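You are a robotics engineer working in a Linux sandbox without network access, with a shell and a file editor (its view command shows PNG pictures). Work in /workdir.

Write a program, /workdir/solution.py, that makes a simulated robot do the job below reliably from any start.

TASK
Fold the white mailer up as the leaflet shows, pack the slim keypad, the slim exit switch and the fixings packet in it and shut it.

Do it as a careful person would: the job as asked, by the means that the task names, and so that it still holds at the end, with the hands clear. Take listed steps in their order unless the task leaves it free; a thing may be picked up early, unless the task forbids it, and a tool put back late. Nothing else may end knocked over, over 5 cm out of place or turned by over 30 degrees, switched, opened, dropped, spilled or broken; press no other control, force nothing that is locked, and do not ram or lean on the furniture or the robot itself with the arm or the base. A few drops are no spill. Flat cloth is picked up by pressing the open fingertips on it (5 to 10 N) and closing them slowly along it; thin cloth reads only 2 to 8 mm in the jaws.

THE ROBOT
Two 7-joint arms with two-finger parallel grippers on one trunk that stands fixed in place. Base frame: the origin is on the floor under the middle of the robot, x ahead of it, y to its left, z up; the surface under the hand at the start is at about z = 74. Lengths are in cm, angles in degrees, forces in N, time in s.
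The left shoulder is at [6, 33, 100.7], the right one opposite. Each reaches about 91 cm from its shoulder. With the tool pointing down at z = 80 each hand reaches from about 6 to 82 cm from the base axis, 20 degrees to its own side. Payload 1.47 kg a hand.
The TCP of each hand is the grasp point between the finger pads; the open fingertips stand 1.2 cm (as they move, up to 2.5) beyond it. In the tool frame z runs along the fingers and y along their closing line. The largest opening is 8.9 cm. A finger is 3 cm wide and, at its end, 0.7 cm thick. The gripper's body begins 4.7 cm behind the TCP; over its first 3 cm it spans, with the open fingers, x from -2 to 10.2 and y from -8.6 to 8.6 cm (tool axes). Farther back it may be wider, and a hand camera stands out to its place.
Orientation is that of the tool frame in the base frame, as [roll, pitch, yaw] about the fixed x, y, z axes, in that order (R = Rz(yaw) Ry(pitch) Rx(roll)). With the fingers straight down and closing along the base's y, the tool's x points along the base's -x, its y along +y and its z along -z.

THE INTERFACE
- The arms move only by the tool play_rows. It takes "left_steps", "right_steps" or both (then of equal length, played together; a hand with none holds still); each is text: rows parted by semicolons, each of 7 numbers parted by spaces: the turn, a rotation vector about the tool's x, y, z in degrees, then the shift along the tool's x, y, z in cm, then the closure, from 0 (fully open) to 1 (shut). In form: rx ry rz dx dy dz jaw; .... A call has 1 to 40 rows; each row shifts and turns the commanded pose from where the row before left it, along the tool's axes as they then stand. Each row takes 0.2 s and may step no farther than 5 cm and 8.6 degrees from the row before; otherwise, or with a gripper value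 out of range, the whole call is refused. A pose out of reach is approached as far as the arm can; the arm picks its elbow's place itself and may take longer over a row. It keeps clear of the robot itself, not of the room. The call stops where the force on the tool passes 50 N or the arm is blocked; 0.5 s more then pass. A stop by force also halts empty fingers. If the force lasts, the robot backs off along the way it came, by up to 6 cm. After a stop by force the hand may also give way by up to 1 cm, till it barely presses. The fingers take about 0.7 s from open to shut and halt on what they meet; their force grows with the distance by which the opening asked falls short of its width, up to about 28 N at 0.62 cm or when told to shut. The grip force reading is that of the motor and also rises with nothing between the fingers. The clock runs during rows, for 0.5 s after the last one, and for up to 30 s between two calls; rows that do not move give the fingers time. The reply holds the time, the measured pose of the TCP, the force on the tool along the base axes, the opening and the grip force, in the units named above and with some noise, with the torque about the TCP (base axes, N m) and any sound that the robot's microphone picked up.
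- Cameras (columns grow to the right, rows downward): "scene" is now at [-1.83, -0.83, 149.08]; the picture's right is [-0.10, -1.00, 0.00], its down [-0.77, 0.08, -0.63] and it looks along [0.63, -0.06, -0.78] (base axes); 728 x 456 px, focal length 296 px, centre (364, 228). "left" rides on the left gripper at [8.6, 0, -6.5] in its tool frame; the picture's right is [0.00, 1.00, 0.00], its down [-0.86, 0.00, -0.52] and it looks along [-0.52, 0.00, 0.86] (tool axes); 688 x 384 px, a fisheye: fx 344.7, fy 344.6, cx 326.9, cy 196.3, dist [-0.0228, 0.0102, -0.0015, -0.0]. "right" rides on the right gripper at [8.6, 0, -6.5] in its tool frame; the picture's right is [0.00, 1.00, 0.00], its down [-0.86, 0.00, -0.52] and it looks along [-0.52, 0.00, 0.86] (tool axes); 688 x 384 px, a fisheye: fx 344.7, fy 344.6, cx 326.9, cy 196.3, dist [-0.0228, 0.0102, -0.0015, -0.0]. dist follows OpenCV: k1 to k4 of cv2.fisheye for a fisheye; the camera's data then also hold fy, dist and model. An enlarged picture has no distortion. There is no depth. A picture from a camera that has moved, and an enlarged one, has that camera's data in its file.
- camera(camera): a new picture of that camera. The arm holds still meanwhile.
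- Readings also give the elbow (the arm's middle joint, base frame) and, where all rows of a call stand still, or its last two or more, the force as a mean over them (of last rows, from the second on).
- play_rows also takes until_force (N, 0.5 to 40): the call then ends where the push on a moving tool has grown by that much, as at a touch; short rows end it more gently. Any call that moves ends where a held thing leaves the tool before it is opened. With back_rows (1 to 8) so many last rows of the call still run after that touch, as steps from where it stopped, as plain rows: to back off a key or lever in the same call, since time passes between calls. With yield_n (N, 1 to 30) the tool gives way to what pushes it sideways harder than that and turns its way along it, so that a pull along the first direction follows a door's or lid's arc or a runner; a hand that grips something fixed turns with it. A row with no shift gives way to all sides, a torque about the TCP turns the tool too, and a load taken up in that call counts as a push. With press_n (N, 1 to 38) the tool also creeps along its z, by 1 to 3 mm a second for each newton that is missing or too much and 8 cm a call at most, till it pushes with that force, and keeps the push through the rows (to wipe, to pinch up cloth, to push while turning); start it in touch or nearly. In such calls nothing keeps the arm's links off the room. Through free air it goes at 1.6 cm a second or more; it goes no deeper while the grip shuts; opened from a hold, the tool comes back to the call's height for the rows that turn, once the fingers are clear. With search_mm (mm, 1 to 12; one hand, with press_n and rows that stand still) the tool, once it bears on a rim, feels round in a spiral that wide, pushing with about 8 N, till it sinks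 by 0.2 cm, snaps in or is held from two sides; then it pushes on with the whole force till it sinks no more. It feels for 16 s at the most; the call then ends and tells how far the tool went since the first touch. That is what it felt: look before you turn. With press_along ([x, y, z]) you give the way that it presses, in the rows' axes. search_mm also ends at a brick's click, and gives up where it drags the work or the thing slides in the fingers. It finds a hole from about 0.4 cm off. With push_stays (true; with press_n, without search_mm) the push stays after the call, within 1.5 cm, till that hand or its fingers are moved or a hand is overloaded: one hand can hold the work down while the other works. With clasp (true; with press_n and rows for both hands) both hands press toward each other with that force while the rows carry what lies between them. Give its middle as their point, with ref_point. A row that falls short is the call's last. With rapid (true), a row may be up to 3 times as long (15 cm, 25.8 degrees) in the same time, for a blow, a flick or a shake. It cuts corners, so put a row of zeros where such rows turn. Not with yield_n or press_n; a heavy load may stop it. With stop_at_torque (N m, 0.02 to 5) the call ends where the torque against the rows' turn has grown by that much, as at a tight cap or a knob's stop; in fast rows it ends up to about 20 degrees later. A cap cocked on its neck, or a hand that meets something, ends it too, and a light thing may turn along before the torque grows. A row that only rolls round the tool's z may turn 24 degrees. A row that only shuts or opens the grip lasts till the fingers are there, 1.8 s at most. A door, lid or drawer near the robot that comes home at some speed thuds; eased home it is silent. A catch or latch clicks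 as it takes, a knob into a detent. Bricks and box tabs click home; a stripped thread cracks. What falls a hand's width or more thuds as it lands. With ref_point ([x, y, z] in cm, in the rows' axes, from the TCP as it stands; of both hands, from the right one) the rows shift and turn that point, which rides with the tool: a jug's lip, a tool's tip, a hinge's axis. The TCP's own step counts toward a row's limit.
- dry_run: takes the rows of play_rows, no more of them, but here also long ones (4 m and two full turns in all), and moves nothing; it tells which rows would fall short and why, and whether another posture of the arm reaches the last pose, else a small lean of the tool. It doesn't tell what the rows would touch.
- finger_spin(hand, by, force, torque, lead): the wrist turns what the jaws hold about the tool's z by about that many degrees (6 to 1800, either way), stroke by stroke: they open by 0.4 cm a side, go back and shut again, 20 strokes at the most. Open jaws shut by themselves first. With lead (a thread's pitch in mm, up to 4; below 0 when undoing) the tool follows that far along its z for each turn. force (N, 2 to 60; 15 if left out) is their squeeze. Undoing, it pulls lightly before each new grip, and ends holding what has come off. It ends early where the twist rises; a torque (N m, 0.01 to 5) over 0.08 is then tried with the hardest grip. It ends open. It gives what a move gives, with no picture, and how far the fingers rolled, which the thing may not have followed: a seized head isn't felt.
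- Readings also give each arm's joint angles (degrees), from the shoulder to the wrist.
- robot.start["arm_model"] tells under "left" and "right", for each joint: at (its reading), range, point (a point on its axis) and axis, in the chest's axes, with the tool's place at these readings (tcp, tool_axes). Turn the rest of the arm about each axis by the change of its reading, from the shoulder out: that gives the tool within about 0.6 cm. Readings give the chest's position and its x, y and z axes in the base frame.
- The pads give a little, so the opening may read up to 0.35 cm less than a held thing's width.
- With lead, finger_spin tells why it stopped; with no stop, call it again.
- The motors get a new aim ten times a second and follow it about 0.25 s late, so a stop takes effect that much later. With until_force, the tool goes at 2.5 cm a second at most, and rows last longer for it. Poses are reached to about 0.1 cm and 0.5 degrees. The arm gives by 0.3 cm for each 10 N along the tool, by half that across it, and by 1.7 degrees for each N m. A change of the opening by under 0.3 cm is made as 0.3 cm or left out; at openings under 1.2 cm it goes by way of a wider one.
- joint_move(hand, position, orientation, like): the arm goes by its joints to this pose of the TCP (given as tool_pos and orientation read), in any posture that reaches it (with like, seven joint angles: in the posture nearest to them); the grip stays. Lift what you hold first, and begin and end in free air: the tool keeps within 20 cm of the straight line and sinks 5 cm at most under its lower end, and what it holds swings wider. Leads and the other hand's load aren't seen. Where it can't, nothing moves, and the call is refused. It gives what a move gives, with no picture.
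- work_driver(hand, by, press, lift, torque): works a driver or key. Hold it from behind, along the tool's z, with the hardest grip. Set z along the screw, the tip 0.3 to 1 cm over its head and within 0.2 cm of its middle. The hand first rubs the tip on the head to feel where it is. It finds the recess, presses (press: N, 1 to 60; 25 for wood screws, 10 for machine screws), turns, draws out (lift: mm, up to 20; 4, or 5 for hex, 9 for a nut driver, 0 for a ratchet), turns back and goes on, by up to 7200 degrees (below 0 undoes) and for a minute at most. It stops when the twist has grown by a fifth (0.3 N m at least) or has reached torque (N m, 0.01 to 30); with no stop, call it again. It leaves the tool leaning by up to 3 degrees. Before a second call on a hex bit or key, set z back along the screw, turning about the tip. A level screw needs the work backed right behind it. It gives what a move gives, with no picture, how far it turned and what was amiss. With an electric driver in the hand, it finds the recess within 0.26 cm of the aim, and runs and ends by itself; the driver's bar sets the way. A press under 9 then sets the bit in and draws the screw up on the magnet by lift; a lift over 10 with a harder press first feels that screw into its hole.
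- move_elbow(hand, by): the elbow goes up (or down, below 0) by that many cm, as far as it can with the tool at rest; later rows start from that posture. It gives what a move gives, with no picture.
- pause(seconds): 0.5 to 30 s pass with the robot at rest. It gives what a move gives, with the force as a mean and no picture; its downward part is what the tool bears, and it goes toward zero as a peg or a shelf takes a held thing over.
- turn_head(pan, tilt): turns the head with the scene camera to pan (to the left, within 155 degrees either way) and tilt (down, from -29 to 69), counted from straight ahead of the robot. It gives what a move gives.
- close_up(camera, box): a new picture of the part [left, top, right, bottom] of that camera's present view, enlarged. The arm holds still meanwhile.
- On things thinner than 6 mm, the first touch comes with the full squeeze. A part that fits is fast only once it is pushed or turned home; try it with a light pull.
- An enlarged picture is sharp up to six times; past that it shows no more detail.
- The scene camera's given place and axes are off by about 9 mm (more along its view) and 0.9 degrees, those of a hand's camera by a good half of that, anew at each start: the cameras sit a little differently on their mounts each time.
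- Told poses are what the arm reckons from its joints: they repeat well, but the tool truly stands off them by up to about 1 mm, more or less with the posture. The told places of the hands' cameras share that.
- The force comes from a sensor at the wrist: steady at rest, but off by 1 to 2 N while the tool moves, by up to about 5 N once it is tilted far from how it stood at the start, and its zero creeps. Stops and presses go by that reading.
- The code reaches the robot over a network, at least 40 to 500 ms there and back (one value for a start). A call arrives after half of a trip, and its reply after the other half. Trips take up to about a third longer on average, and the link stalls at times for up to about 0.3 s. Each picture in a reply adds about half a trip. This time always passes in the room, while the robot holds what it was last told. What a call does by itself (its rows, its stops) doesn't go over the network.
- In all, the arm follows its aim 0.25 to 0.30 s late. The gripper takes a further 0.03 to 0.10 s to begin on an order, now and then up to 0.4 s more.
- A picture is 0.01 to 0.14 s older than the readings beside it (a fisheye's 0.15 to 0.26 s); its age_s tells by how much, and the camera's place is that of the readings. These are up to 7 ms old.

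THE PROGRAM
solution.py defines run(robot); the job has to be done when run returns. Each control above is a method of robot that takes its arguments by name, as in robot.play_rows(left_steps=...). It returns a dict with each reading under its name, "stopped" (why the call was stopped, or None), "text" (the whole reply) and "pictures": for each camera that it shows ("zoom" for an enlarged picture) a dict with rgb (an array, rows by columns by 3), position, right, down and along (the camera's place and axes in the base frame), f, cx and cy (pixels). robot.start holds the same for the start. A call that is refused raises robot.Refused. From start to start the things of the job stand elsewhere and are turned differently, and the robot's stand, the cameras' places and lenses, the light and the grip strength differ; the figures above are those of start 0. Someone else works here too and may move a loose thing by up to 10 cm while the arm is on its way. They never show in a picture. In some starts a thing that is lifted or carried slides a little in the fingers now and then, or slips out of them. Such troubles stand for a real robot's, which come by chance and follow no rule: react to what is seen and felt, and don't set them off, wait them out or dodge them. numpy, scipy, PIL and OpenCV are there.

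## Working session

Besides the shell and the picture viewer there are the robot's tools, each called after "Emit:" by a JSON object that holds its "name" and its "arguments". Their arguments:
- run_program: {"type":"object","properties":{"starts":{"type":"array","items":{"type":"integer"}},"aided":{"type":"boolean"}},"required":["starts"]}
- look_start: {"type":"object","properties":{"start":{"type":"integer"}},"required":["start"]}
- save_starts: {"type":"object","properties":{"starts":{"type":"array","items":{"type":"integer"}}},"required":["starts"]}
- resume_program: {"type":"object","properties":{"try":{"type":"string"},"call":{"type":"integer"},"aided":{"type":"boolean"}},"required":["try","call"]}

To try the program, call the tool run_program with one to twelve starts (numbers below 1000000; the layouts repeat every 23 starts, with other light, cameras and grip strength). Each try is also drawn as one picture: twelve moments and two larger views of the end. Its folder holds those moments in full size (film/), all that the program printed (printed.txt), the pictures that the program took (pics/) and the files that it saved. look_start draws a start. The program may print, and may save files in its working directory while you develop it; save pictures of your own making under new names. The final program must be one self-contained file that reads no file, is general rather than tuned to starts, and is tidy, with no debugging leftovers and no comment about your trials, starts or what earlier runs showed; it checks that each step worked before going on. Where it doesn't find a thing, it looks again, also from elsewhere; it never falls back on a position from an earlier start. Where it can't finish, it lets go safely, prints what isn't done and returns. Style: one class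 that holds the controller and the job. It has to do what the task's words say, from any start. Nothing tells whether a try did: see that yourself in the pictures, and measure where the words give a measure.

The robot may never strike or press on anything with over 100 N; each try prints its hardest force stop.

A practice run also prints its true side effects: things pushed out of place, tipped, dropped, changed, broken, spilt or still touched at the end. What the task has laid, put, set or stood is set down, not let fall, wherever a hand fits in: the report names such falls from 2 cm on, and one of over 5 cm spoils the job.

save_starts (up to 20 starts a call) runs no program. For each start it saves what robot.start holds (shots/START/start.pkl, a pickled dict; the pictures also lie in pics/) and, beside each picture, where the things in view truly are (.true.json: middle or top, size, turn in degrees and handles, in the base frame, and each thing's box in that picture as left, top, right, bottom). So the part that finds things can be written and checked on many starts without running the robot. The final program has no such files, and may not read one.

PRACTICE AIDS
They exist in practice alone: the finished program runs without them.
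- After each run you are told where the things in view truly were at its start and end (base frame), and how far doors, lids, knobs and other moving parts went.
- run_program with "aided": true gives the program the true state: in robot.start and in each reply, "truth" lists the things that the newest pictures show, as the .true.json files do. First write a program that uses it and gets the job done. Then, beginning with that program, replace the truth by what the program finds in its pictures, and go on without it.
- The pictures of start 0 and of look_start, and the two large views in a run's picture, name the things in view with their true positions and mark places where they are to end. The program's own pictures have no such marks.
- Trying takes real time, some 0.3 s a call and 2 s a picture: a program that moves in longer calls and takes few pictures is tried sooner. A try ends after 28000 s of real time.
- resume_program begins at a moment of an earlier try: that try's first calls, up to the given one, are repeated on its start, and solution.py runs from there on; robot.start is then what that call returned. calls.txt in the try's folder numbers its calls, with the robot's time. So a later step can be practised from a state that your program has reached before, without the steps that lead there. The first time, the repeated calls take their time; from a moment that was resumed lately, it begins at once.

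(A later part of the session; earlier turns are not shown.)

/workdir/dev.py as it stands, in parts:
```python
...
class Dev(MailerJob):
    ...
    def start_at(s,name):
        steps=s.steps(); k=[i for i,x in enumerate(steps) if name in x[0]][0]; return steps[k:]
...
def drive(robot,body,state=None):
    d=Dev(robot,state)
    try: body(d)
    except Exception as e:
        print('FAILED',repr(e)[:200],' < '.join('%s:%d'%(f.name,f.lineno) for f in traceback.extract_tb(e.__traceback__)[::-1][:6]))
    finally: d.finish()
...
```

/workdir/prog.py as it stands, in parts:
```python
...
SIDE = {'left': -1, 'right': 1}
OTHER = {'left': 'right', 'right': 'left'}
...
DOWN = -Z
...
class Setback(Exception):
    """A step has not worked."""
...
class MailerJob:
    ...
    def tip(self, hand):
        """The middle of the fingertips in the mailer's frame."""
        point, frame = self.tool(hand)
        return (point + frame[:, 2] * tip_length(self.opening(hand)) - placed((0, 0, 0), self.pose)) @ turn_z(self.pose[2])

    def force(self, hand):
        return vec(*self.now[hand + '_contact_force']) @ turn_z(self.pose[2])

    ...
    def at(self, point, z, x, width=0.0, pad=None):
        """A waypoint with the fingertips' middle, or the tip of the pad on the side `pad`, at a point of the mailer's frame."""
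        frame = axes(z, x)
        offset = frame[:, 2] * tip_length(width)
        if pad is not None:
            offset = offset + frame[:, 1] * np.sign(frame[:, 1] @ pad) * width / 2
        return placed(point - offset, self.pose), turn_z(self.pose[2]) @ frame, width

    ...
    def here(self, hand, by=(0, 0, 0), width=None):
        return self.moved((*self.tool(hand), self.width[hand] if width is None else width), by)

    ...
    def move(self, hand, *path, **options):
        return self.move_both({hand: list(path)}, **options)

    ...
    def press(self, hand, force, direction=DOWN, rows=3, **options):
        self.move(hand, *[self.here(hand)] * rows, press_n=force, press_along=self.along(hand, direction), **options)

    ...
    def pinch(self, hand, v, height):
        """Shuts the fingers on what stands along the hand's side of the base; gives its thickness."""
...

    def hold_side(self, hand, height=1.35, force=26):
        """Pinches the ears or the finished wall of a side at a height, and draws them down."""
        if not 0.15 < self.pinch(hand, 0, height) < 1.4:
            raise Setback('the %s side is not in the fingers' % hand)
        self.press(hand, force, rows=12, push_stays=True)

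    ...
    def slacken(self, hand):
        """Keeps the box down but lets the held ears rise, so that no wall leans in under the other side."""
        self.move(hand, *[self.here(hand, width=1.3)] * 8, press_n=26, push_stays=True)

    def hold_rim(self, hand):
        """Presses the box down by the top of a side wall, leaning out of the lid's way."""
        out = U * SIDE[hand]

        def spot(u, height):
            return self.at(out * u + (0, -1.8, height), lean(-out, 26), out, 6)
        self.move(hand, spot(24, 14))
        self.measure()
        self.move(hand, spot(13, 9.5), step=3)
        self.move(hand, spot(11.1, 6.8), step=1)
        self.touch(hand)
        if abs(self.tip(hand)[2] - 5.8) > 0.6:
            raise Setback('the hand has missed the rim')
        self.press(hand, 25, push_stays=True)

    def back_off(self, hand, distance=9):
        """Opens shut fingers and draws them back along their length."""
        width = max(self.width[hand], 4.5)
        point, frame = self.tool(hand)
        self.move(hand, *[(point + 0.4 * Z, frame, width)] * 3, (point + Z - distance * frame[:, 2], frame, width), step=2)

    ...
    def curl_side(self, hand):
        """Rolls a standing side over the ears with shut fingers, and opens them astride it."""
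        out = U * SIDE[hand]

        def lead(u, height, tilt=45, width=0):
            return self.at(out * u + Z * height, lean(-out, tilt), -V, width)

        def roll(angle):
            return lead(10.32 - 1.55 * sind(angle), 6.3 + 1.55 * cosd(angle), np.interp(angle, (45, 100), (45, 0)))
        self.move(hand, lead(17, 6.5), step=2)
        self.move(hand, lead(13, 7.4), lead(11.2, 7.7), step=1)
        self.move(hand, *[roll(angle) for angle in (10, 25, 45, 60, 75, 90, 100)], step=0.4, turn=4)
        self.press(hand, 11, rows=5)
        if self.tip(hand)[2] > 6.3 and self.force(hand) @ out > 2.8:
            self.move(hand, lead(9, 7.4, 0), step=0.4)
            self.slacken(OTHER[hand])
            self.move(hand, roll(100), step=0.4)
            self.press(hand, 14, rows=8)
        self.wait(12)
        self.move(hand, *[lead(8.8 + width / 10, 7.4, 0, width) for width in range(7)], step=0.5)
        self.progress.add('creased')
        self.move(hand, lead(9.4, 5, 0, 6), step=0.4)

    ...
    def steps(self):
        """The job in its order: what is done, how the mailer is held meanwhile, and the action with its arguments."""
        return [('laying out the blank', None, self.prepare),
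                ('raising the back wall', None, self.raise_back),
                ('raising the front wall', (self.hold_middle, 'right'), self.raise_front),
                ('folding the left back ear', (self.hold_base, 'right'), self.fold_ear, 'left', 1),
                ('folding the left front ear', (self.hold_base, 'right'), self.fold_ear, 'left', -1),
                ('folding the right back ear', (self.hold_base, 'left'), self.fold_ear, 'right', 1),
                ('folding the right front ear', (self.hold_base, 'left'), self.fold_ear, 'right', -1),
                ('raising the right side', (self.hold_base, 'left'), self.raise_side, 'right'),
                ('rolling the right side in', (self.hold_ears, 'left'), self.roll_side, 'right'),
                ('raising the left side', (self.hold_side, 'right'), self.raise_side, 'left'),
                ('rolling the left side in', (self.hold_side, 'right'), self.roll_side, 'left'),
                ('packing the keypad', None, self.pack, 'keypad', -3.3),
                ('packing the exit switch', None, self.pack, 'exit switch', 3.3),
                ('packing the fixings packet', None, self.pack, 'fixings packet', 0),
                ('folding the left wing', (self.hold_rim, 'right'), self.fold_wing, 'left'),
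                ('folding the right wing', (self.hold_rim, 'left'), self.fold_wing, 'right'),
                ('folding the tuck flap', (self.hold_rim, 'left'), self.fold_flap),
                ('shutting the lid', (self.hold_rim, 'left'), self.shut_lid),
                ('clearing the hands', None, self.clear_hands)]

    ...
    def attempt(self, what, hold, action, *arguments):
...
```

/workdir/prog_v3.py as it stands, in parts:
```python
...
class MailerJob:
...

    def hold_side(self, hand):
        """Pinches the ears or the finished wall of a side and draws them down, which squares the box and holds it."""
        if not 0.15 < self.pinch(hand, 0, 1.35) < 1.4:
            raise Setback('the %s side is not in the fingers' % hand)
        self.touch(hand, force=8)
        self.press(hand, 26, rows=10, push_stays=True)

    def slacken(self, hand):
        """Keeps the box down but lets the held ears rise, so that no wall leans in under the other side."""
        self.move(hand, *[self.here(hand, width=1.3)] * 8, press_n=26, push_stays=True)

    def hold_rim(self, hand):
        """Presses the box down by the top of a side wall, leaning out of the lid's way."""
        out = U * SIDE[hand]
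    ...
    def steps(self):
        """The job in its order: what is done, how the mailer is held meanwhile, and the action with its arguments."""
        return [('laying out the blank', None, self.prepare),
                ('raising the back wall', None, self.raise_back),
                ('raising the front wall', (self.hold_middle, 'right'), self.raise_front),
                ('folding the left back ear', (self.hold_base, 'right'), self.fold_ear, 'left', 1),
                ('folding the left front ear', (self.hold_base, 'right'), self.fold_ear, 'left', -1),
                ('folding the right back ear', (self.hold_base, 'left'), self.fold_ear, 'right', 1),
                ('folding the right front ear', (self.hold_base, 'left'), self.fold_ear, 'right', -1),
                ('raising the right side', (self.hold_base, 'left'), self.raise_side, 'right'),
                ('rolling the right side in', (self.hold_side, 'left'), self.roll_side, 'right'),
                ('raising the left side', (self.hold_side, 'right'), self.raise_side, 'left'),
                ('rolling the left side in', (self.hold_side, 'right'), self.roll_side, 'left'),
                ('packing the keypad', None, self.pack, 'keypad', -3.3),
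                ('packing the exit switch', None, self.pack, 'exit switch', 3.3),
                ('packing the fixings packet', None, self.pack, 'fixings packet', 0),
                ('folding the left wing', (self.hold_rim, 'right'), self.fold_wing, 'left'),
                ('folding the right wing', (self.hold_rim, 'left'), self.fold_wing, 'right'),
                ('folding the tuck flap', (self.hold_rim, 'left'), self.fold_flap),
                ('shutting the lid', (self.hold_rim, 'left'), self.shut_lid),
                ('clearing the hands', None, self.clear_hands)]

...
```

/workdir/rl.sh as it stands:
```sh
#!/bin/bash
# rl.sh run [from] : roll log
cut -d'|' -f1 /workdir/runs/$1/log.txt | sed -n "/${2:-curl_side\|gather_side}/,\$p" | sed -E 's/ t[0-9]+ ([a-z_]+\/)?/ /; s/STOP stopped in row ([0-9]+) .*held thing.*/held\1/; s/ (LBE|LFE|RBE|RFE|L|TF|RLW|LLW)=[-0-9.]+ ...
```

Emit:
{"name": "resume_program", "arguments": {"try": "051_start27", "call": 219, "aided": true}}

```text
start 27: the program ran to its end; ended at 818 s after 91 calls; force stops 0; side effects: none; picture: runs/059_start27/film.png
truly, at the start (base frame, cm): white mailer middle [52.4, -5.8, 74.1], turned -53.0 degrees; slim keypad middle [65.2, 32.7, 74.8], turned -139.0 degrees; white mailer inside top [52.7, -5.6, 74.3], turned -53.0 degrees; slim exit switch middle [53.7, -42.8, 74.8], turned 80.0 degrees; fixings packet middle [68.8, -33.7, 74.8], turned -17.0 degrees; white mailer left inner wall middle [40.3, 10.2, 74.1], turned to 0.0 degrees (shut 90.0, open 0.0); white mailer left wall top middle [42.3, 7.6, 74.1], turned to 0.0 degrees (shut 90.0, open 0.0); white mailer left back ear middle [52.0, 9.8, 74.1], turned to 0.0 degrees (shut 90.0, open 0.0); white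 mailer left outer wall middle [44.3, 4.9, 74.1], turned to 0.0 degrees (shut 90.0, open 0.0); white mailer left lid wing middle [60.1, 14.4, 74.1], turned to 0.0 degrees (shut 90.0, open 0.0); white mailer left front ear middle [37.5, -1.1, 74.1], turned to -0.0 degrees (shut 90.0, open 0.0); white mailer right front ear middle [52.8, -21.5, 74.1], turned to -0.0 degrees (shut 90.0, open 0.0); white mailer back wall middle [59.8, -0.3, 74.1], turned to -0.0 degrees (shut 90.0, open 0.0); white mailer front wall middle [45.1, -11.4, 74.1], turned to 0.0 degrees (shut 90.0, open 0.0); white mailer lid middle [67.0, 5.2, 74.1], turned to -0.0 degrees (shut 90.0, open 0.0); white mailer right outer wall middle [60.5, -16.5, 74.1], turned to 0.0 degrees (shut 90.0, open 0.0)
truly, at the end (base frame, cm): white mailer middle [44.0, -7.8, 74.1], turned -95.0 degrees; slim keypad middle [65.2, 32.7, 74.8], turned -139.0 degrees; white mailer inside top [44.4, -7.8, 74.3], turned -95.0 degrees; slim exit switch middle [53.7, -42.8, 74.8], turned 80.0 degrees; fixings packet middle [67.4, -40.3, 74.8], turned 90.0 degrees; white mailer right lid wing middle [51.5, -20.0, 86.1], turned to 0.0 degrees (shut 90.0, open 0.0); white mailer right wall top middle [42.6, -21.7, 79.4], turned to 32.3 degrees (shut 90.0, open 0.0); white mailer right inner wall middle [42.9, -19.0, 80.9], turned to 71.3 degrees (shut 90.0, open 0.0); white mailer right outer wall middle [42.8, -19.9, 76.6], turned to 52.9 degrees (shut 90.0, open 0.0); white mailer right back ear middle [47.1, -18.4, 77.6], turned to 84.2 degrees (shut 90.0, open 0.0); white mailer right front ear middle [39.2, -17.5, 77.4], turned to 85.9 degrees (shut 90.0, open 0.0); white mailer tuck flap middle [54.4, -8.8, 94.5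], turned to -1.3 degrees (shut 90.0, open 0.0)
truly, parts that move: white mailer left inner wall turns from 90 (shut) to 0 (open) degrees: 0 at the start, 0 to 0.2 on the way, 0.2 at the end; white mailer left wall top turns from 90 (shut) to 0 (open) degrees: 0 at the start, 0 to 0.2 on the way, 0.2 at the end; white mailer left back ear turns from 90 (shut) to 0 (open) degrees: 0 at the start, 0 to 91.6 on the way, 83.9 at the end; white mailer left outer wall turns from 90 (shut) to 0 (open) degrees: 0 at the start, 0 to 1.6 on the way, 0 at the end; white mailer left lid wing turns from 90 (shut) to 0 (open) degrees: 0 at the start, 0 to 0.1 on the way, 0 at the end; white mailer left front ear turns from 90 (shut) to 0 (open) degrees: -0 at the start, -0 to 91.5 on the way, 86.1 at the end; white mailer right front ear turns from 90 (shut) to 0 (open) degrees: -0 at the start, -0 to 121.4 on the way, 85.9 at the end; white mailer back wall turns from 90 (shut) to 0 (open) degrees: -0 at the start, -0 to 82.7 on the way, 77.9 at the end
Setback in rolling the right side in: the tabs have not clicked home.
Setback in rolling the right side in: the side has not rolled in.
False
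```

```bash
cd /workdir && ./rl.sh 059_start27 'STEP rolling the right' | grep -vE 'SEE|transfer' | head -60 | cut -c1-165
```

```text
STEP rolling the right side in @ 220
221 back_off:794 L[-8.6 1.7 8.2] F[0.0 -0.1 -0.3] w7.73 g0 BW=76.2 FW=80.3 RIW=6.2 RWT=13.4 
223 pinch:753 L[-9.9 0.0 4.6] F[-0.1 -0.1 -0.3] w4.53 g0 BW=76.2 FW=80.3 RIW=6.2 RWT=13.4 
224 pinch:755 L[-10.0 0.0 2.9] F[-0.1 -0.2 2.2] w0.32 g25 BW=76.1 FW=80.3 RIW=6.2 RWT=13.3 
225 press:423 L[-9.9 0.0 2.8] F[-0.9 -2.6 10.1] w0.32 g25 BW=76.2 FW=80.5 RIW=6.2 RWT=13.3 
226 back_off:794 L[-10.0 -0.0 5.5] F[0.0 0.0 -0.2] w4.49 g0 BW=76.2 FW=80.5 RIW=6.2 RWT=13.3 
228 pinch:753 L[-10.0 -0.1 4.5] F[0.0 0.0 -0.2] w4.49 g0 BW=76.2 FW=80.5 RIW=6.2 RWT=13.3 
229 pinch:755 L[-10.1 0.2 0.3] F[-0.7 0.1 7.8] w0.28 g24 BW=76.2 FW=80.5 RIW=6.2 RWT=13.3 
230 press:423 L[-10.1 0.1 0.3] F[-4.9 -5.9 24.8] w0.28 g25 BW=76.5 FW=80.9 RIW=6.2 RWT=13.3 
231 roll_side:967 R[25.9 -0.0 6.6] F[0.2 -0.2 -0.1] w0.00 g23 BW=76.5 FW=80.9 RIW=6.1 ROW=44.0 RWT=13.3 
233 curl_side:932 R[17.0 -0.0 6.4] F[0.5 -0.5 -0.1] w0.00 g23 RIW=6.1 ROW=45.0 RWT=13.3 
234 curl_side:933 R[11.2 0.0 7.8] F[1.3 0.3 0.0] w0.00 g22 RIW=6.1 ROW=83.8 RWT=14.0 
235 curl_side:934 R[8.5 0.1 6.7] F[4.2 -3.4 14.8] w0.00 g22 RIW=21.2 ROW=93.9 RWT=61.1 
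236 press:423 R[8.5 0.1 6.8] F[3.0 -2.8 11.1] w0.00 g22 RIW=20.4 ROW=93.9 RWT=61.2 
237 curl_side:937 R[8.9 0.1 7.1] F[0.6 0.6 4.3] w0.00 g23 RIW=14.3 ROW=90.9 RWT=57.9 
238 slacken:773 L[-10.0 0.2 0.2] F[-2.7 -4.2 22.5] w1.47 g2 RIW=14.3 ROW=90.9 RWT=58.0 
239 curl_side:939 R[8.5 0.1 6.6] F[2.9 -0.2 17.3] w0.00 g23 RIW=22.6 ROW=93.3 RWT=63.9 
240 press:423 R[8.5 0.1 6.6] F[0.6 0.3 13.5] w0.00 g22 RIW=22.5 ROW=93.2 RWT=64.4 
241 wait:341 L[-10.0 0.2 0.1] F[-3.9 -5.2 26.2] w1.52 g3 R[8.5 0.1 6.6] F[0.5 0.7 12.2] w0.00 g22 RIW=21.1 ROW=92.9 RWT=68.1 
242 curl_side:942 R[9.4 -0.3 6.8] F[0.2 0.1 2.5] w6.05 g0 RIW=19.1 ROW=91.5 RWT=67.1 
243 curl_side:944 R[9.2 0.0 5.1] F[-0.4 -2.2 4.0] w6.07 g0 RIW=51.0 ROW=91.4 RWT=62.6 
244 roll_side:971 R[8.3 0.0 1.0] F[0.5 -0.2 2.0] w4.28 g2 FW=80.8 RIW=87.7 ROW=89.2 RWT=56.5 
245 roll_side:973 R[9.6 0.1 1.1] F[-1.4 -0.2 -0.5] w1.77 g12 FW=81.4 RIW=113.9 ROW=89.6 RWT=57.0 
246 roll_side:977 R[10.0 0.1 1.0] F[2.3 0.6 -0.5] w0.97 g20 BW=82.1 RIW=119.7 ROW=90.4 RWT=59.9 
247 press:423 R[9.9 0.1 0.2] F[10.2 -5.4 30.8] w1.24 g11 BW=82.4 RIW=118.8 ROW=90.4 RWT=60.3 
248 roll_side:979 R[9.7 0.1 0.1] F[4.3 -0.8 17.6] w1.84 g8 BW=82.5 RIW=118.3 ROW=90.3 RWT=59.6 
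249 roll_side:977 R[10.0 -0.3 0.9] F[-0.2 -1.5 -0.8] w0.97 g8 BW=82.6 LOW=1.1 RIW=119.0 ROW=90.4 RWT=60.6 
250 press:423 R[10.0 -0.3 0.3] F[11.2 -8.4 32.6] w0.92 g9 FW=82.6 RIW=118.5 ROW=90.4 RWT=61.1 
251 roll_side:979 R[9.7 -0.2 0.1] F[4.0 -5.4 19.4] w1.91 g12 FW=82.6 RIW=116.3 ROW=90.1 RWT=59.6 
252 roll_side:977 R[9.9 -0.2 1.6] F[-2.5 -1.1 -1.8] w0.92 g12 BW=82.6 LOW=1.5 RIW=119.2 ROW=90.4 RWT=60.4 
253 press:423 R[10.0 -0.0 0.3] F[10.6 -7.0 31.8] w0.92 g11 BW=82.7 RIW=117.6 ROW=90.3 RWT=62.0 
254 roll_side:979 R[9.6 0.0 0.1] F[1.9 0.0 17.8] w1.89 g9 FW=82.7 RIW=116.4 ROW=90.1 RWT=60.7 
255 roll_side:982 R[9.7 -0.4 6.7] F[-0.6 -1.6 7.4] w0.00 g20 RIW=75.4 ROW=53.3 RWT=40.2 
256 touch:416 R[9.8 -0.4 6.8] F[0.3 -0.6 2.8] w0.00 g20 RIW=75.5 ROW=53.0 RWT=40.2 
257 press:423 R[9.6 -0.4 6.7] F[-0.4 -2.9 12.8] w0.00 g20 RIW=75.8 ROW=54.4 RWT=40.1 
258 press:423 R[9.4 -0.4 6.6] F[-1.7 -5.8 24.6] w0.00 g22 RIW=77.7 ROW=56.7 RWT=38.5 
259 roll_side:986 R[24.2 -0.2 13.1] F[0.1 -0.7 0.7] w4.00 g0 BW=80.2 FW=82.9 RIW=71.0 RWT=38.3 
RETREAT Setback('the tabs have not clicked home')
260 back_off:794 R[24.0 -0.2 23.1] F[0.3 -0.6 0.5] w4.53 g0 BW=80.0 FW=82.8 
261 back_off:794 L[-10.2 0.0 8.9] F[0.0 -0.1 -0.7] w4.49 g0 BW=78.4 FW=82.6 
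276 touch:416 R[0.0 2.0 0.3] F[-0.1 -0.7 1.2] w8.88 g0 BW=78.4 FW=82.6 RIW=71.0 ROW=50.1 RWT=38.6 
277 press:423 R[0.0 2.0 0.3] F[3.6 -3.3 11.7] w8.92 g0 BW=78.4 FW=82.6 RIW=71.0 ROW=50.1 RWT=38.6 
   JUMP white mailer [46.1, -8.2, 74.1] -> [44.2, -7.1, 74.1] yaw -95.0 tilt 0
278 fetch:1131 R[-0.3 1.4 0.3] F[1.6 2.8 10.5] w8.97 g1 BW=76.2 FW=82.6 RIW=70.9 ROW=50.1 RWT=38.5 
279 back_off:794 R[-0.2 1.2 9.7] F[-0.1 -0.5 0.5] w8.88 g0 BW=76.2 FW=82.6 RIW=70.8 
284 pinch:753 L[-9.9 0.1 4.6] F[0.2 -0.1 -0.4] w4.49 g0 BW=76.2 FW=82.6 
285 pinch:755 L[-10.1 -0.0 2.8] F[0.3 -0.1 -0.5] w0.32 g25 BW=76.1 FW=82.5 
286 press:423 L[-9.9 -0.0 2.8] F[-1.0 -2.3 9.3] w0.32 g25 BW=76.2 FW=82.6 
287 back_off:794 L[-10.1 0.0 5.4] F[0.1 -0.1 -0.5] w4.49 g0 BW=76.2 FW=82.6 
289 pinch:753 L[-10.0 0.1 4.6] F[0.2 -0.3 -0.3] w4.49 g0 BW=76.2 FW=82.6 
290 pinch:755 L[-10.0 0.1 0.3] F[0.2 -0.8 6.4] w0.28 g24 BW=76.2 FW=82.6 
291 press:423 L[-10.0 0.1 0.3] F[-5.6 -5.7 25.7] w0.28 g25 BW=76.5 FW=82.9 
292 roll_side:967 R[25.9 0.0 6.4] F[0.3 -0.1 0.3] w0.00 g22 BW=76.5 FW=83.0 RIW=70.8 RWT=38.5 
294 gather_side:952 R[16.8 0.1 5.2] F[-0.2 -0.3 0.2] w8.88 g0 FW=83.0 RIW=70.8 ROW=50.0 RWT=38.5 
295 gather_side:953 R[10.0 0.1 6.2] F[1.6 -0.1 0.9] w1.91 g0 RIW=70.2 ROW=87.6 RWT=37.9 
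296 press:423 R[9.8 0.1 5.0] F[1.4 -1.2 21.7] w2.28 g10 RIW=93.3 ROW=88.4 RWT=42.5 
297 wait:341 L[-9.9 -0.0 0.3] F[-2.2 -3.3 24.5] w0.28 g24 R[9.8 -0.0 5.0] F[0.5 -0.7 20.6] w2.32 g10 RIW=93.3 ROW=88.4 RWT=44.3 
298 gather_side:956 R[7.8 -0.1 3.7] F[-1.3 -2.6 7.7] w5.73 g4 FW=83.1 RIW=111.4 ROW=89.8 RWT=11.6 
299 roll_side:971 R[8.6 -0.0 0.6] F[0.2 -0.7 0.9] w3.96 g6 FW=83.1 RIW=113.3 ROW=89.4 RWT=32.0 held9
300 roll_side:973 R[8.8 -0.1 1.1] F[-9.9 -0.3 -5.4] w3.31 g22 FW=83.1 LOW=1.6 RIW=115.5 ROW=89.5 RWT=38.1 
```

```bash
cd /workdir && for r in 052 053 054 055; do echo "## $r"; ./rl.sh ${r}_start27 'hold_side\|press' | grep -vE 'SEE|transfer' | sed -n 4,19p | cut -c1-150; done
```

```text
## 052
226 press:418 L[-9.9 0.2 0.3] F[-6.9 -8.2 26.4] w0.32 g25 BW=86.8 FW=91.4 RIW=6.2 RWT=13.3 
227 roll_side:897 R[26.0 0.1 6.5] F[0.3 -0.1 -0.3] w0.00 g23 BW=86.8 FW=91.5 RIW=6.2 RWT=13.3 
229 roll_side:900 R[17.0 0.1 6.5] F[0.5 -0.2 0.0] w0.00 g23 RIW=6.2 ROW=44.8 RWT=13.3 
230 roll_side:901 R[11.3 0.1 7.8] F[1.3 -0.4 -0.2] w0.00 g23 RIW=6.2 ROW=82.4 RWT=14.0 
231 roll_side:902 R[8.9 0.1 6.6] F[4.7 -2.9 13.9] w0.00 g22 RIW=21.3 ROW=90.1 RWT=70.8 
232 press:418 R[8.9 0.1 6.6] F[5.0 -2.3 11.4] w0.00 g22 RIW=19.9 ROW=89.7 RWT=72.5 
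233 wait:340 L[-10.0 0.2 0.3] F[-5.9 -6.5 25.2] w0.32 g25 R[8.8 0.1 6.5] F[4.4 -1.7 9.5] w0.00 g22 RIW=19.0 ROW=89.4 RWT=74.2 
## 053
226 press:418 L[-9.9 0.2 0.3] F[-7.1 -8.0 26.6] w0.32 g25 BW=87.7 FW=91.9 RIW=6.1 RWT=13.3 
227 roll_side:924 R[26.0 -0.1 6.5] F[0.4 -0.0 -0.3] w0.00 g23 BW=87.7 FW=91.9 RIW=6.1 RWT=13.3 
229 curl_side:891 R[17.1 -0.0 6.5] F[-0.0 -0.5 -0.3] w0.00 g23 RIW=6.1 ROW=44.8 RWT=13.3 
230 curl_side:892 R[11.3 0.1 7.8] F[1.4 0.2 -0.1] w0.00 g23 RIW=6.1 ROW=82.6 RWT=14.1 
231 curl_side:893 R[8.8 -0.0 6.6] F[3.7 -2.6 12.3] w0.00 g22 RIW=20.5 ROW=90.1 RWT=70.9 
232 press:418 R[8.8 -0.0 6.6] F[4.3 -2.4 11.5] w0.00 g22 RIW=20.1 ROW=89.7 RWT=73.1 
233 curl_side:897 R[9.1 -0.0 7.0] F[0.4 -0.7 2.9] w0.00 g23 RIW=13.0 ROW=88.5 RWT=64.4 
234 curl_side:898 L[-9.9 0.1 0.2] F[-3.3 -5.5 22.7] w1.20 g1 RIW=13.0 ROW=88.5 RWT=64.4 
235 curl_side:899 R[8.6 -0.0 6.5] F[0.8 -3.3 10.4] w0.00 g22 RIW=18.6 ROW=90.3 RWT=76.6 
236 press:418 R[8.6 -0.0 6.1] F[0.6 -2.9 12.0] w0.00 g23 RIW=17.7 ROW=90.4 RWT=89.7 
237 wait:340 L[-9.8 0.2 0.2] F[-4.3 -5.3 26.1] w1.20 g2 R[8.6 -0.0 6.0] F[-0.4 -1.9 9.1] w0.00 g22 RIW=14.4 ROW=90.3 RWT=98.6 
238 curl_side:902 R[9.5 0.0 7.0] F[0.5 -0.2 0.9] w6.05 g0 RIW=10.3 ROW=85.2 RWT=79.5 
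239 curl_side:904 R[9.3 0.0 5.2] F[-0.1 -0.2 4.0] w6.07 g1 RIW=37.1 ROW=87.2 RWT=75.3 
240 roll_side:928 R[8.5 -0.1 0.9] F[-1.2 -0.7 0.8] w4.21 g1 FW=84.8 RIW=57.4 ROW=88.5 RWT=90.2 
241 roll_side:930 R[9.7 -0.0 1.1] F[-2.3 0.3 -0.1] w1.61 g9 RIW=100.2 ROW=89.3 RWT=72.7 
242 roll_side:934 R[10.0 0.0 1.0] F[-0.7 0.8 -0.1] w0.97 g2 RIW=103.4 ROW=89.7 RWT=76.9 
## 054
226 press:418 L[-10.0 0.2 0.3] F[-7.1 -7.6 26.8] w0.32 g25 BW=88.2 FW=92.2 RIW=6.2 RWT=13.3 
227 roll_side:927 R[25.9 0.1 6.5] F[0.7 -0.3 0.1] w0.69 g3 BW=88.2 FW=92.2 RIW=6.1 RWT=13.3 
229 curl_side:895 R[17.0 0.2 6.4] F[0.7 -0.5 0.1] w0.00 g22 RIW=6.1 ROW=44.9 RWT=13.3 
230 curl_side:896 R[11.3 0.0 7.7] F[1.3 -0.1 -0.3] w0.00 g23 RIW=6.2 ROW=82.5 RWT=14.5 
231 curl_side:897 R[8.7 0.1 6.6] F[4.6 -2.8 13.0] w0.00 g22 RIW=21.0 ROW=90.1 RWT=71.0 
232 press:418 R[8.8 0.1 6.6] F[4.9 -2.3 11.5] w0.00 g22 RIW=20.3 ROW=89.8 RWT=72.3 
233 curl_side:900 R[9.0 0.0 7.1] F[0.3 0.6 3.1] w0.00 g23 RIW=12.9 ROW=88.8 RWT=62.8 
234 curl_side:902 R[8.8 0.0 6.6] F[5.0 -0.7 15.3] w0.00 g22 RIW=18.3 ROW=89.5 RWT=74.1 
235 press:418 R[8.8 0.0 6.6] F[4.7 -0.5 13.8] w0.00 g22 RIW=18.3 ROW=89.5 RWT=74.2 
236 wait:340 L[-9.9 0.1 0.3] F[-6.3 -6.2 25.6] w0.32 g25 R[8.8 0.0 6.6] F[4.7 -0.4 13.7] w0.00 g22 RIW=18.2 ROW=89.4 RWT=74.3 
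237 curl_side:905 R[9.5 -0.1 6.8] F[-0.1 -0.1 1.8] w6.00 g1 RIW=15.5 ROW=88.7 RWT=73.2 
238 curl_side:907 R[9.4 -0.1 5.1] F[0.0 -0.9 4.2] w6.05 g1 RIW=36.4 ROW=88.5 RWT=77.4 
239 roll_side:931 R[8.4 0.0 1.0] F[-0.1 -0.4 1.6] w4.21 g1 BW=88.1 FW=91.3 RIW=66.1 ROW=88.8 RWT=81.0 
240 roll_side:933 R[9.6 0.0 1.0] F[-2.3 -0.2 -0.6] w1.68 g11 RIW=98.2 ROW=89.3 RWT=73.8 
241 roll_side:937 R[10.0 0.1 1.1] F[-0.3 0.6 -0.7] w0.97 g3 RIW=110.7 ROW=90.0 RWT=69.4 
242 press:418 R[9.9 0.1 0.2] F[8.7 -6.1 33.2] w1.15 g10 BW=88.2 RIW=110.8 ROW=90.0 RWT=68.9 
## 055
226 press:418 L[-10.0 0.0 0.3] F[-6.6 -7.2 25.9] w0.32 g25 BW=87.9 FW=92.2 RIW=6.2 RWT=13.3 
227 roll_side:928 R[25.9 0.0 6.5] F[0.3 -0.0 -0.2] w0.00 g23 BW=87.9 FW=92.2 RIW=6.1 RWT=13.3 
229 curl_side:895 R[17.0 0.0 6.5] F[0.5 -0.3 0.0] w0.00 g23 RIW=6.1 ROW=44.9 RWT=13.3 
230 curl_side:896 R[11.3 0.1 7.8] F[1.3 0.1 -0.3] w0.00 g22 RIW=6.2 ROW=82.3 RWT=14.4 
231 curl_side:897 R[8.7 0.1 6.6] F[4.3 -2.4 12.6] w0.00 g22 RIW=21.2 ROW=90.1 RWT=71.0 
232 press:418 R[8.7 0.1 6.6] F[4.3 -0.3 11.0] w0.00 g22 RIW=20.1 ROW=89.8 RWT=72.5 
233 curl_side:900 R[9.0 0.0 7.1] F[0.5 0.6 2.7] w0.00 g24 RIW=13.2 ROW=88.1 RWT=64.6 
234 curl_side:902 R[8.8 -0.0 6.5] F[3.9 -0.1 12.9] w0.00 g22 RIW=14.2 ROW=88.2 RWT=78.5 
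235 press:418 R[8.8 -0.0 6.5] F[2.6 -0.3 13.0] w0.00 g23 RIW=14.2 ROW=88.3 RWT=78.4 
236 wait:340 L[-10.0 0.1 0.3] F[-4.9 -5.8 24.8] w0.32 g25 R[8.8 0.0 6.5] F[2.6 -0.2 13.0] w0.00 g22 RIW=14.2 ROW=88.3 RWT=78.4 
237 curl_side:905 R[9.4 -0.0 6.9] F[-0.1 -0.5 2.0] w6.00 g1 RIW=14.3 ROW=89.3 RWT=73.0 
238 curl_side:907 R[9.4 -0.1 5.1] F[1.3 -0.8 2.7] w6.33 g0 RIW=33.5 ROW=88.2 RWT=79.5 
239 roll_side:932 R[8.4 -0.0 1.0] F[-0.4 -0.9 1.4] w4.28 g1 BW=87.6 FW=91.3 RIW=62.8 ROW=88.4 RWT=83.2 
240 roll_side:934 R[9.8 0.0 1.1] F[-0.8 0.7 -0.4] w1.56 g7 RIW=102.0 ROW=89.5 RWT=71.7 
241 roll_side:938 R[10.0 -0.1 1.1] F[2.3 -0.9 0.7] w0.97 g4 RIW=110.6 ROW=90.0 RWT=69.4 
242 press:418 R[10.0 0.0 0.3] F[2.0 -0.3 0.9] w0.92 g4 FW=91.4 RIW=111.0 ROW=90.0 RWT=69.0 held4
```

```bash
cd /workdir && python - <<'E'
s=open('prog.py').read()
def rep(a,b,n=1):
    global s
    assert s.count(a)==n,(a,s.count(a))
    s=s.replace(a,b)
old=s[s.index("    def hold_side("):s.index("    def hold_rim(")]
rep(old,'''    def hold_side(self, hand):
        """Pinches the ears or the finished wall of a side and draws them down, which squares the box and holds it."""
        if not 0.15 < self.pinch(hand, 0, 1.35) < 1.4:
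            raise Setback('the %s side is not in the fingers' % hand)
        self.press(hand, 26, rows=10, push_stays=True)

    def square_again(self, hand):
        """Lets the held ears rise against the other side's fold, and draws both down alike from there."""
        low, high = (self.at((10 * SIDE[hand], 0, height), DOWN, -V, 1.3) for height in (0.5, 0.85))
        self.move(hand, *[low] * 5, *[high] * 4, *[self.at((10 * SIDE[hand], 0, 0.85), DOWN, -V)] * 5)
        self.press(hand, 26, rows=10, push_stays=True)

''')
rep("(self.hold_ears, 'left')","(self.hold_side, 'left')")
rep("""        if self.tip(hand)[2] > 6.3 and self.force(hand) @ out > 2.8:
            self.move(hand, lead(9, 7.4, 0), step=0.4)
            self.slacken(OTHER[hand])
""","""        if self.tip(hand)[2] > 6.25:
            self.move(hand, lead(8.8, 6.8, 0), step=0.4)
            self.square_again(OTHER[hand])
""")
open('prog.py','w').write(s)
E
cat > solution.py <<'E'
import sys; sys.path.insert(0,'/workdir')
from dev import *
import prog
prog.TRIES=1
def body(d):
    d.exact=1
    print(d.attempt(*d.start_at('rolling the right')[0]))
def run(robot): drive(robot,body,('051_start27',220))
E
```

```text
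(no output)
```

Emit:
{"name": "resume_program", "arguments": {"try": "051_start27", "call": 219, "aided": true}}

```text
start 27: the program ran to its end; ended at 705 s after 48 calls; force stops 0; side effects: none; picture: runs/060_start27/film.png
truly, at the start (base frame, cm): white mailer middle [52.4, -5.8, 74.1], turned -53.0 degrees; slim keypad middle [65.2, 32.7, 74.8], turned -139.0 degrees; white mailer inside top [52.7, -5.6, 74.3], turned -53.0 degrees; slim exit switch middle [53.7, -42.8, 74.8], turned 80.0 degrees; fixings packet middle [68.8, -33.7, 74.8], turned -17.0 degrees; white mailer left inner wall middle [40.3, 10.2, 74.1], turned to 0.0 degrees (shut 90.0, open 0.0); white mailer left wall top middle [42.3, 7.6, 74.1], turned to 0.0 degrees (shut 90.0, open 0.0); white mailer left back ear middle [52.0, 9.8, 74.1], turned to 0.0 degrees (shut 90.0, open 0.0); white mailer left outer wall middle [44.3, 4.9, 74.1], turned to 0.0 degrees (shut 90.0, open 0.0); white mailer left lid wing middle [60.1, 14.4, 74.1], turned to 0.0 degrees (shut 90.0, open 0.0); white mailer left front ear middle [37.5, -1.1, 74.1], turned to -0.0 degrees (shut 90.0, open 0.0); white mailer right front ear middle [52.8, -21.5, 74.1], turned to -0.0 degrees (shut 90.0, open 0.0); white mailer back wall middle [59.8, -0.3, 74.1], turned to -0.0 degrees (shut 90.0, open 0.0); white mailer front wall middle [45.1, -11.4, 74.1], turned to 0.0 degrees (shut 90.0, open 0.0); white mailer lid middle [67.0, 5.2, 74.1], turned to -0.0 degrees (shut 90.0, open 0.0); white mailer right outer wall middle [60.5, -16.5, 74.1], turned to 0.0 degrees (shut 90.0, open 0.0)
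truly, at the end (base frame, cm): white mailer middle [46.1, -8.4, 74.1], turned -99.0 degrees; slim keypad middle [65.2, 32.7, 74.8], turned -139.0 degrees; white mailer inside top [46.5, -8.4, 74.3], turned -99.0 degrees; slim exit switch middle [53.7, -42.8, 74.8], turned 80.0 degrees; fixings packet middle [67.4, -40.3, 74.8], turned 90.0 degrees; white mailer right lid wing middle [52.7, -21.0, 86.2], turned to 0.0 degrees (shut 90.0, open 0.0); white mailer right wall top middle [44.0, -22.3, 79.3], turned to 47.0 degrees (shut 90.0, open 0.0); white mailer right inner wall middle [44.5, -19.4, 80.4], turned to 66.4 degrees (shut 90.0, open 0.0); white mailer right outer wall middle [44.3, -20.5, 76.5], turned to 51.2 degrees (shut 90.0, open 0.0); white mailer right back ear middle [48.6, -19.1, 77.5], turned to 84.1 degrees (shut 90.0, open 0.0); white mailer right front ear middle [40.9, -17.9, 77.3], turned to 86.0 degrees (shut 90.0, open 0.0); white mailer tuck flap middle [56.0, -9.9, 94.6], turned to -1.2 degrees (shut 90.0, open 0.0)
truly, parts that move: white mailer left inner wall turns from 90 (shut) to 0 (open) degrees: 0 at the start, 0 to 0.2 on the way, 0.2 at the end; white mailer left wall top turns from 90 (shut) to 0 (open) degrees: 0 at the start, 0 to 0.2 on the way, 0.2 at the end; white mailer left back ear turns from 90 (shut) to 0 (open) degrees: 0 at the start, 0 to 92.5 on the way, 83.9 at the end; white mailer left outer wall turns from 90 (shut) to 0 (open) degrees: 0 at the start, 0 to 3 on the way, 0 at the end; white mailer left lid wing turns from 90 (shut) to 0 (open) degrees: 0 at the start, 0 to 0.1 on the way, 0 at the end; white mailer left front ear turns from 90 (shut) to 0 (open) degrees: -0 at the start, -0 to 92.4 on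 the way, 86.1 at the end; white mailer right front ear turns from 90 (shut) to 0 (open) degrees: -0 at the start, -0 to 90 on the way, 86 at the end; white mailer back wall turns from 90 (shut) to 0 (open) degrees: -0 at the start, -0 to 87.8 on the way, 79.2 at the end
Setback in rolling the right side in: the tabs have not clicked home.
False
```

```bash
cd /workdir; ./rl.sh 060_start27 'STEP rolling the right' | grep -vE 'SEE|transfer' | head -34 | cut -c1-165
```

```text
STEP rolling the right side in @ 220
221 back_off:789 L[-8.6 1.8 8.2] F[0.0 -0.2 -0.2] w7.68 g0 BW=76.4 FW=80.3 RIW=6.2 RWT=13.4 
223 pinch:753 L[-9.9 0.1 4.5] F[0.0 -0.1 -0.3] w4.49 g0 BW=76.4 FW=80.3 RIW=6.2 RWT=13.4 
224 pinch:755 L[-10.1 -0.0 1.4] F[-0.8 1.0 2.2] w0.28 g25 BW=76.3 FW=80.3 RIW=6.2 RWT=13.3 
225 press:423 L[-10.0 0.0 0.3] F[-7.1 -6.3 26.1] w0.32 g25 BW=87.8 FW=92.2 RIW=6.1 RWT=13.3 
226 roll_side:962 R[26.0 0.0 6.6] F[0.7 0.0 0.1] w0.23 g3 BW=87.8 FW=92.2 RIW=6.1 RWT=13.3 
228 curl_side:927 R[17.0 -0.0 6.5] F[0.3 -0.4 0.1] w0.00 g22 RIW=6.1 ROW=44.7 RWT=13.3 
229 curl_side:928 R[11.3 -0.0 7.7] F[1.2 0.1 -0.2] w0.00 g22 RIW=6.2 ROW=82.4 RWT=14.3 
230 curl_side:929 R[8.7 0.1 6.5] F[4.5 -1.4 13.3] w0.00 g22 RIW=21.2 ROW=90.1 RWT=71.1 
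231 press:423 R[8.8 0.1 6.5] F[4.8 -0.6 11.0] w0.00 g21 RIW=20.4 ROW=89.8 RWT=72.2 
232 curl_side:932 R[8.8 0.1 6.7] F[0.1 1.6 5.4] w0.00 g22 RIW=16.5 ROW=89.7 RWT=71.5 
233 square_again:767 L[-9.8 -0.0 0.3] F[-0.4 -1.1 14.9] w0.32 g25 RIW=16.4 ROW=89.4 RWT=73.0 
234 press:423 L[-9.8 0.0 0.3] F[-4.2 -5.0 26.2] w0.32 g26 RIW=16.3 ROW=89.3 RWT=73.2 
235 curl_side:934 R[8.8 0.1 6.6] F[4.0 -0.6 16.1] w0.00 g22 RIW=17.6 ROW=89.3 RWT=74.8 
236 press:423 R[8.8 0.1 6.6] F[2.6 0.6 11.9] w0.00 g22 RIW=17.6 ROW=89.3 RWT=74.9 
237 wait:341 L[-9.8 0.0 0.3] F[-4.0 -4.3 25.8] w0.32 g25 R[8.8 0.1 6.6] F[2.9 0.6 12.0] w0.00 g22 RIW=17.2 ROW=89.1 RWT=75.3 
238 curl_side:937 R[9.5 -0.3 6.8] F[0.1 -1.2 2.0] w6.00 g0 RIW=14.5 ROW=88.5 RWT=73.7 
239 curl_side:939 R[9.4 -0.0 5.0] F[0.0 -1.9 3.8] w6.07 g1 RIW=35.7 ROW=88.1 RWT=78.8 
240 roll_side:966 R[8.5 0.0 1.0] F[-0.4 -0.8 1.2] w4.23 g1 FW=91.3 RIW=65.6 ROW=88.3 RWT=81.5 
241 roll_side:968 R[9.7 0.0 1.1] F[-2.5 -0.0 -0.7] w1.73 g11 FW=91.3 RIW=97.8 ROW=89.3 RWT=74.1 
242 roll_side:972 R[9.7 0.0 1.1] F[-1.8 0.1 -0.5] w1.56 g1 FW=91.4 RIW=101.5 ROW=89.4 RWT=71.9 held1
243 roll_side:972 R[10.0 0.0 1.1] F[0.3 0.0 2.8] w0.97 g17 FW=91.4 RIW=110.6 ROW=90.0 RWT=69.4 
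244 press:423 R[9.8 0.0 0.2] F[8.9 -7.2 34.0] w1.24 g10 FW=91.4 RIW=110.5 ROW=90.0 RWT=69.1 
245 roll_side:974 R[9.7 0.1 0.1] F[-1.3 -1.6 17.3] w1.77 g7 FW=91.4 RIW=109.3 ROW=89.9 RWT=69.0 
246 roll_side:972 R[10.0 -0.2 0.8] F[-1.3 1.5 -1.3] w0.97 g6 FW=91.4 LOW=0.8 RIW=110.9 ROW=90.0 RWT=69.1 held2
247 roll_side:972 R[9.9 -0.2 1.6] F[2.8 -1.2 -6.3] w1.03 g9 FW=91.4 LOW=3.0 RIW=111.2 ROW=90.0 RWT=68.8 
248 press:423 R[9.9 -0.1 0.2] F[16.8 -8.6 31.9] w1.13 g12 FW=91.4 RIW=111.1 ROW=90.0 RWT=68.6 
249 roll_side:974 R[9.6 -0.1 0.2] F[5.7 -0.5 16.0] w1.84 g8 FW=91.4 RIW=106.5 ROW=89.7 RWT=68.4 
250 roll_side:972 R[10.0 -0.6 1.5] F[-0.0 0.3 -1.4] w0.92 g13 FW=91.4 LOW=0.9 RIW=111.5 ROW=90.0 RWT=68.5 
251 press:423 R[10.0 -0.5 0.3] F[13.7 -6.3 32.2] w0.92 g13 FW=91.4 RIW=111.1 ROW=90.0 RWT=68.9 
252 roll_side:974 R[9.6 -0.4 0.1] F[2.3 -3.6 16.3] w2.00 g11 FW=91.4 RIW=107.1 ROW=89.7 RWT=68.8 
253 roll_side:977 R[10.0 -0.3 6.6] F[0.4 -1.1 3.2] w0.00 g23 RIW=69.3 ROW=51.1 RWT=48.3 
254 touch:416 R[10.1 -0.3 6.6] F[0.6 -0.3 2.1] w0.00 g23 RIW=69.5 ROW=50.9 RWT=48.2 
255 press:423 R[9.8 -0.3 6.5] F[-0.6 -2.8 12.3] w0.00 g22 RIW=69.6 ROW=53.1 RWT=48.2 
```

```bash
cd /workdir && python - <<'E'
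s=open('prog.py').read()
def rep(a,b,n=1):
    global s
    assert s.count(a)==n,(a,s.count(a))
    s=s.replace(a,b)
old=s[s.index("    def hold_side("):s.index("    def hold_rim(")]
rep(old,'''    def hold_side(self, hand, height=1.35):
        """Pinches the ears or the finished wall of a side and draws them down, which squares the box and holds it."""
        if not 0.15 < self.pinch(hand, 0, height) < 1.4:
            raise Setback('the %s side is not in the fingers' % hand)
        self.press(hand, 26, rows=10, push_stays=True)

    def square_again(self, hand, leaning_in):
        """Lets the held ears rise where a wall leans in under the other side, and else draws them farther down."""
        if leaning_in:
            self.move(hand, *[self.here(hand, width=1.3)] * 8, press_n=26, push_stays=True)
        else:
            self.back_off(hand, 3)
            self.hold_side(hand, 1.6)

''')
rep("""            self.move(hand, lead(8.8, 6.8, 0), step=0.4)
            self.square_again(OTHER[hand])
""","""            leaning_in = self.force(hand) @ out > 2.6
            self.move(hand, lead(9, 7.4, 0), step=0.4)
            self.square_again(OTHER[hand], leaning_in)
""")
open('prog.py','w').write(s)
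E
cat > solution.py <<'E'
import sys; sys.path.insert(0,'/workdir')
from dev import *
import prog
prog.TRIES=1
def body(d):
    d.exact=1
    print(d.attempt(*d.start_at('rolling the right')[0]))
def run(robot): drive(robot,body,('058_start40',217))
E
```

```text
(no output)
```

Emit:
{"name": "resume_program", "arguments": {"try": "058_start40", "call": 216, "aided": true}}

```text
start 40: the program ran to its end; ended at 630 s after 35 calls; force stops 0; side effects: mb box is still touched; mb box left front ear is still touched; mb box left back ear is still touched; picture: runs/061_start40/film.png
truly, at the start (base frame, cm): white mailer middle [47.4, 4.5, 74.1], turned -79.0 degrees; slim keypad middle [57.8, 43.3, 74.8], turned 155.0 degrees; white mailer inside top [47.8, 4.5, 74.3], turned -79.0 degrees; slim exit switch middle [51.4, -23.8, 74.8], turned -44.0 degrees; fixings packet middle [79.6, -8.2, 74.8], turned 61.0 degrees; white mailer left wall top middle [44.3, 21.0, 74.1], turned to 0.0 degrees (shut 90.0, open 0.0); white mailer right front ear middle [40.9, -9.7, 74.1], turned to -0.0 degrees (shut 90.0, open 0.0); white mailer left outer wall middle [44.9, 17.6, 74.1], turned to 0.0 degrees (shut 90.0, open 0.0); white mailer left inner wall middle [43.7, 24.2, 74.1], turned to 0.0 degrees (shut 90.0, open 0.0); white mailer left back ear middle [54.0, 18.7, 74.1], turned to 0.0 degrees (shut 90.0, open 0.0); white mailer right outer wall middle [49.9, -8.7, 74.1], turned to 0.0 degrees (shut 90.0, open 0.0); white mailer right wall top middle [50.5, -12.0, 74.1], turned to 0.0 degrees (shut 90.0, open 0.0); white mailer right inner wall middle [51.2, -15.3, 74.1], turned to 0.0 degrees (shut 90.0, open 0.0); white mailer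 left front ear middle [36.1, 15.3, 74.1], turned to -0.0 degrees (shut 90.0, open 0.0); white mailer left lid wing middle [63.3, 19.1, 74.1], turned to 0.0 degrees (shut 90.0, open 0.0); white mailer right back ear middle [58.7, -6.4, 74.1], turned to 0.0 degrees (shut 90.0, open 0.0)
truly, at the end (base frame, cm): white mailer middle [44.3, -7.4, 74.2], turned -87.0 degrees; slim keypad middle [57.8, 43.3, 74.8], turned 155.0 degrees; white mailer inside top [44.7, -7.4, 74.3], turned -87.0 degrees; slim exit switch middle [54.6, -40.4, 74.8], turned 90.0 degrees; fixings packet middle [71.3, -40.4, 74.8], turned 90.0 degrees; white mailer left front ear middle [40.5, 2.2, 77.0], turned to 94.8 degrees (shut 90.0, open 0.0); white mailer left back ear middle [47.2, 2.5, 77.0], turned to 94.8 degrees (shut 90.0, open 0.0); white mailer left outer wall middle [43.7, 6.0, 74.2], turned to 0.3 degrees (shut 90.0, open 0.0); white mailer left wall top middle [43.5, 9.4, 74.2], turned to 0.2 degrees (shut 90.0, open 0.0); white mailer left inner wall middle [43.4, 12.7, 74.2], turned to 0.2 degrees (shut 90.0, open 0.0); white mailer front wall middle [38.2, -7.7, 77.2], turned to 91.0 degrees (shut 90.0, open 0.0); white mailer back wall middle [50.4, -7.1, 77.2], turned to 91.2 degrees (shut 90.0, open 0.0); white mailer left lid wing middle [49.8, 4.3, 86.4], turned to 0.0 degrees (shut 90.0, open 0.0); white mailer right lid wing middle [51.0, -18.5, 86.4], turned to -1.2 degrees (shut 90.0, open 0.0); white mailer lid middle [50.4, -7.1, 86.2], turned to -1.3 degrees (shut 90.0, open 0.0); white mailer right wall top middle [44.8, -17.4, 80.3], turned to 89.3 degrees (shut 90.0, open 0.0)
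truly, parts that move: white mailer left wall top turns from 90 (shut) to 0 (open) degrees: 0 at the start, -0.1 to 1.6 on the way, 0.2 at the end; white mailer right front ear turns from 90 (shut) to 0 (open) degrees: -0 at the start, -0 to 144.1 on the way, 90.1 at the end; white mailer left outer wall turns from 90 (shut) to 0 (open) degrees: 0 at the start, -5.8 to 0.5 on the way, 0.3 at the end; white mailer left inner wall turns from 90 (shut) to 0 (open) degrees: 0 at the start, 0 to 2.8 on the way, 0.2 at the end; white mailer left back ear turns from 90 (shut) to 0 (open) degrees: 0 at the start, -4.7 to 141.8 on the way, 94.8 at the end; white mailer right outer wall turns from 90 (shut) to 0 (open) degrees: 0 at the start, 0 to 90.5 on the way, 90.5 at the end; white mailer right wall top turns from 90 (shut) to 0 (open) degrees: 0 at the start, 0 to 98.2 on the way, 89.3 at the end; white mailer right inner wall turns from 90 (shut) to 0 (open) degrees: 0 at the start, 0 to 109.9 on the way, 90.2 at the end
True
```

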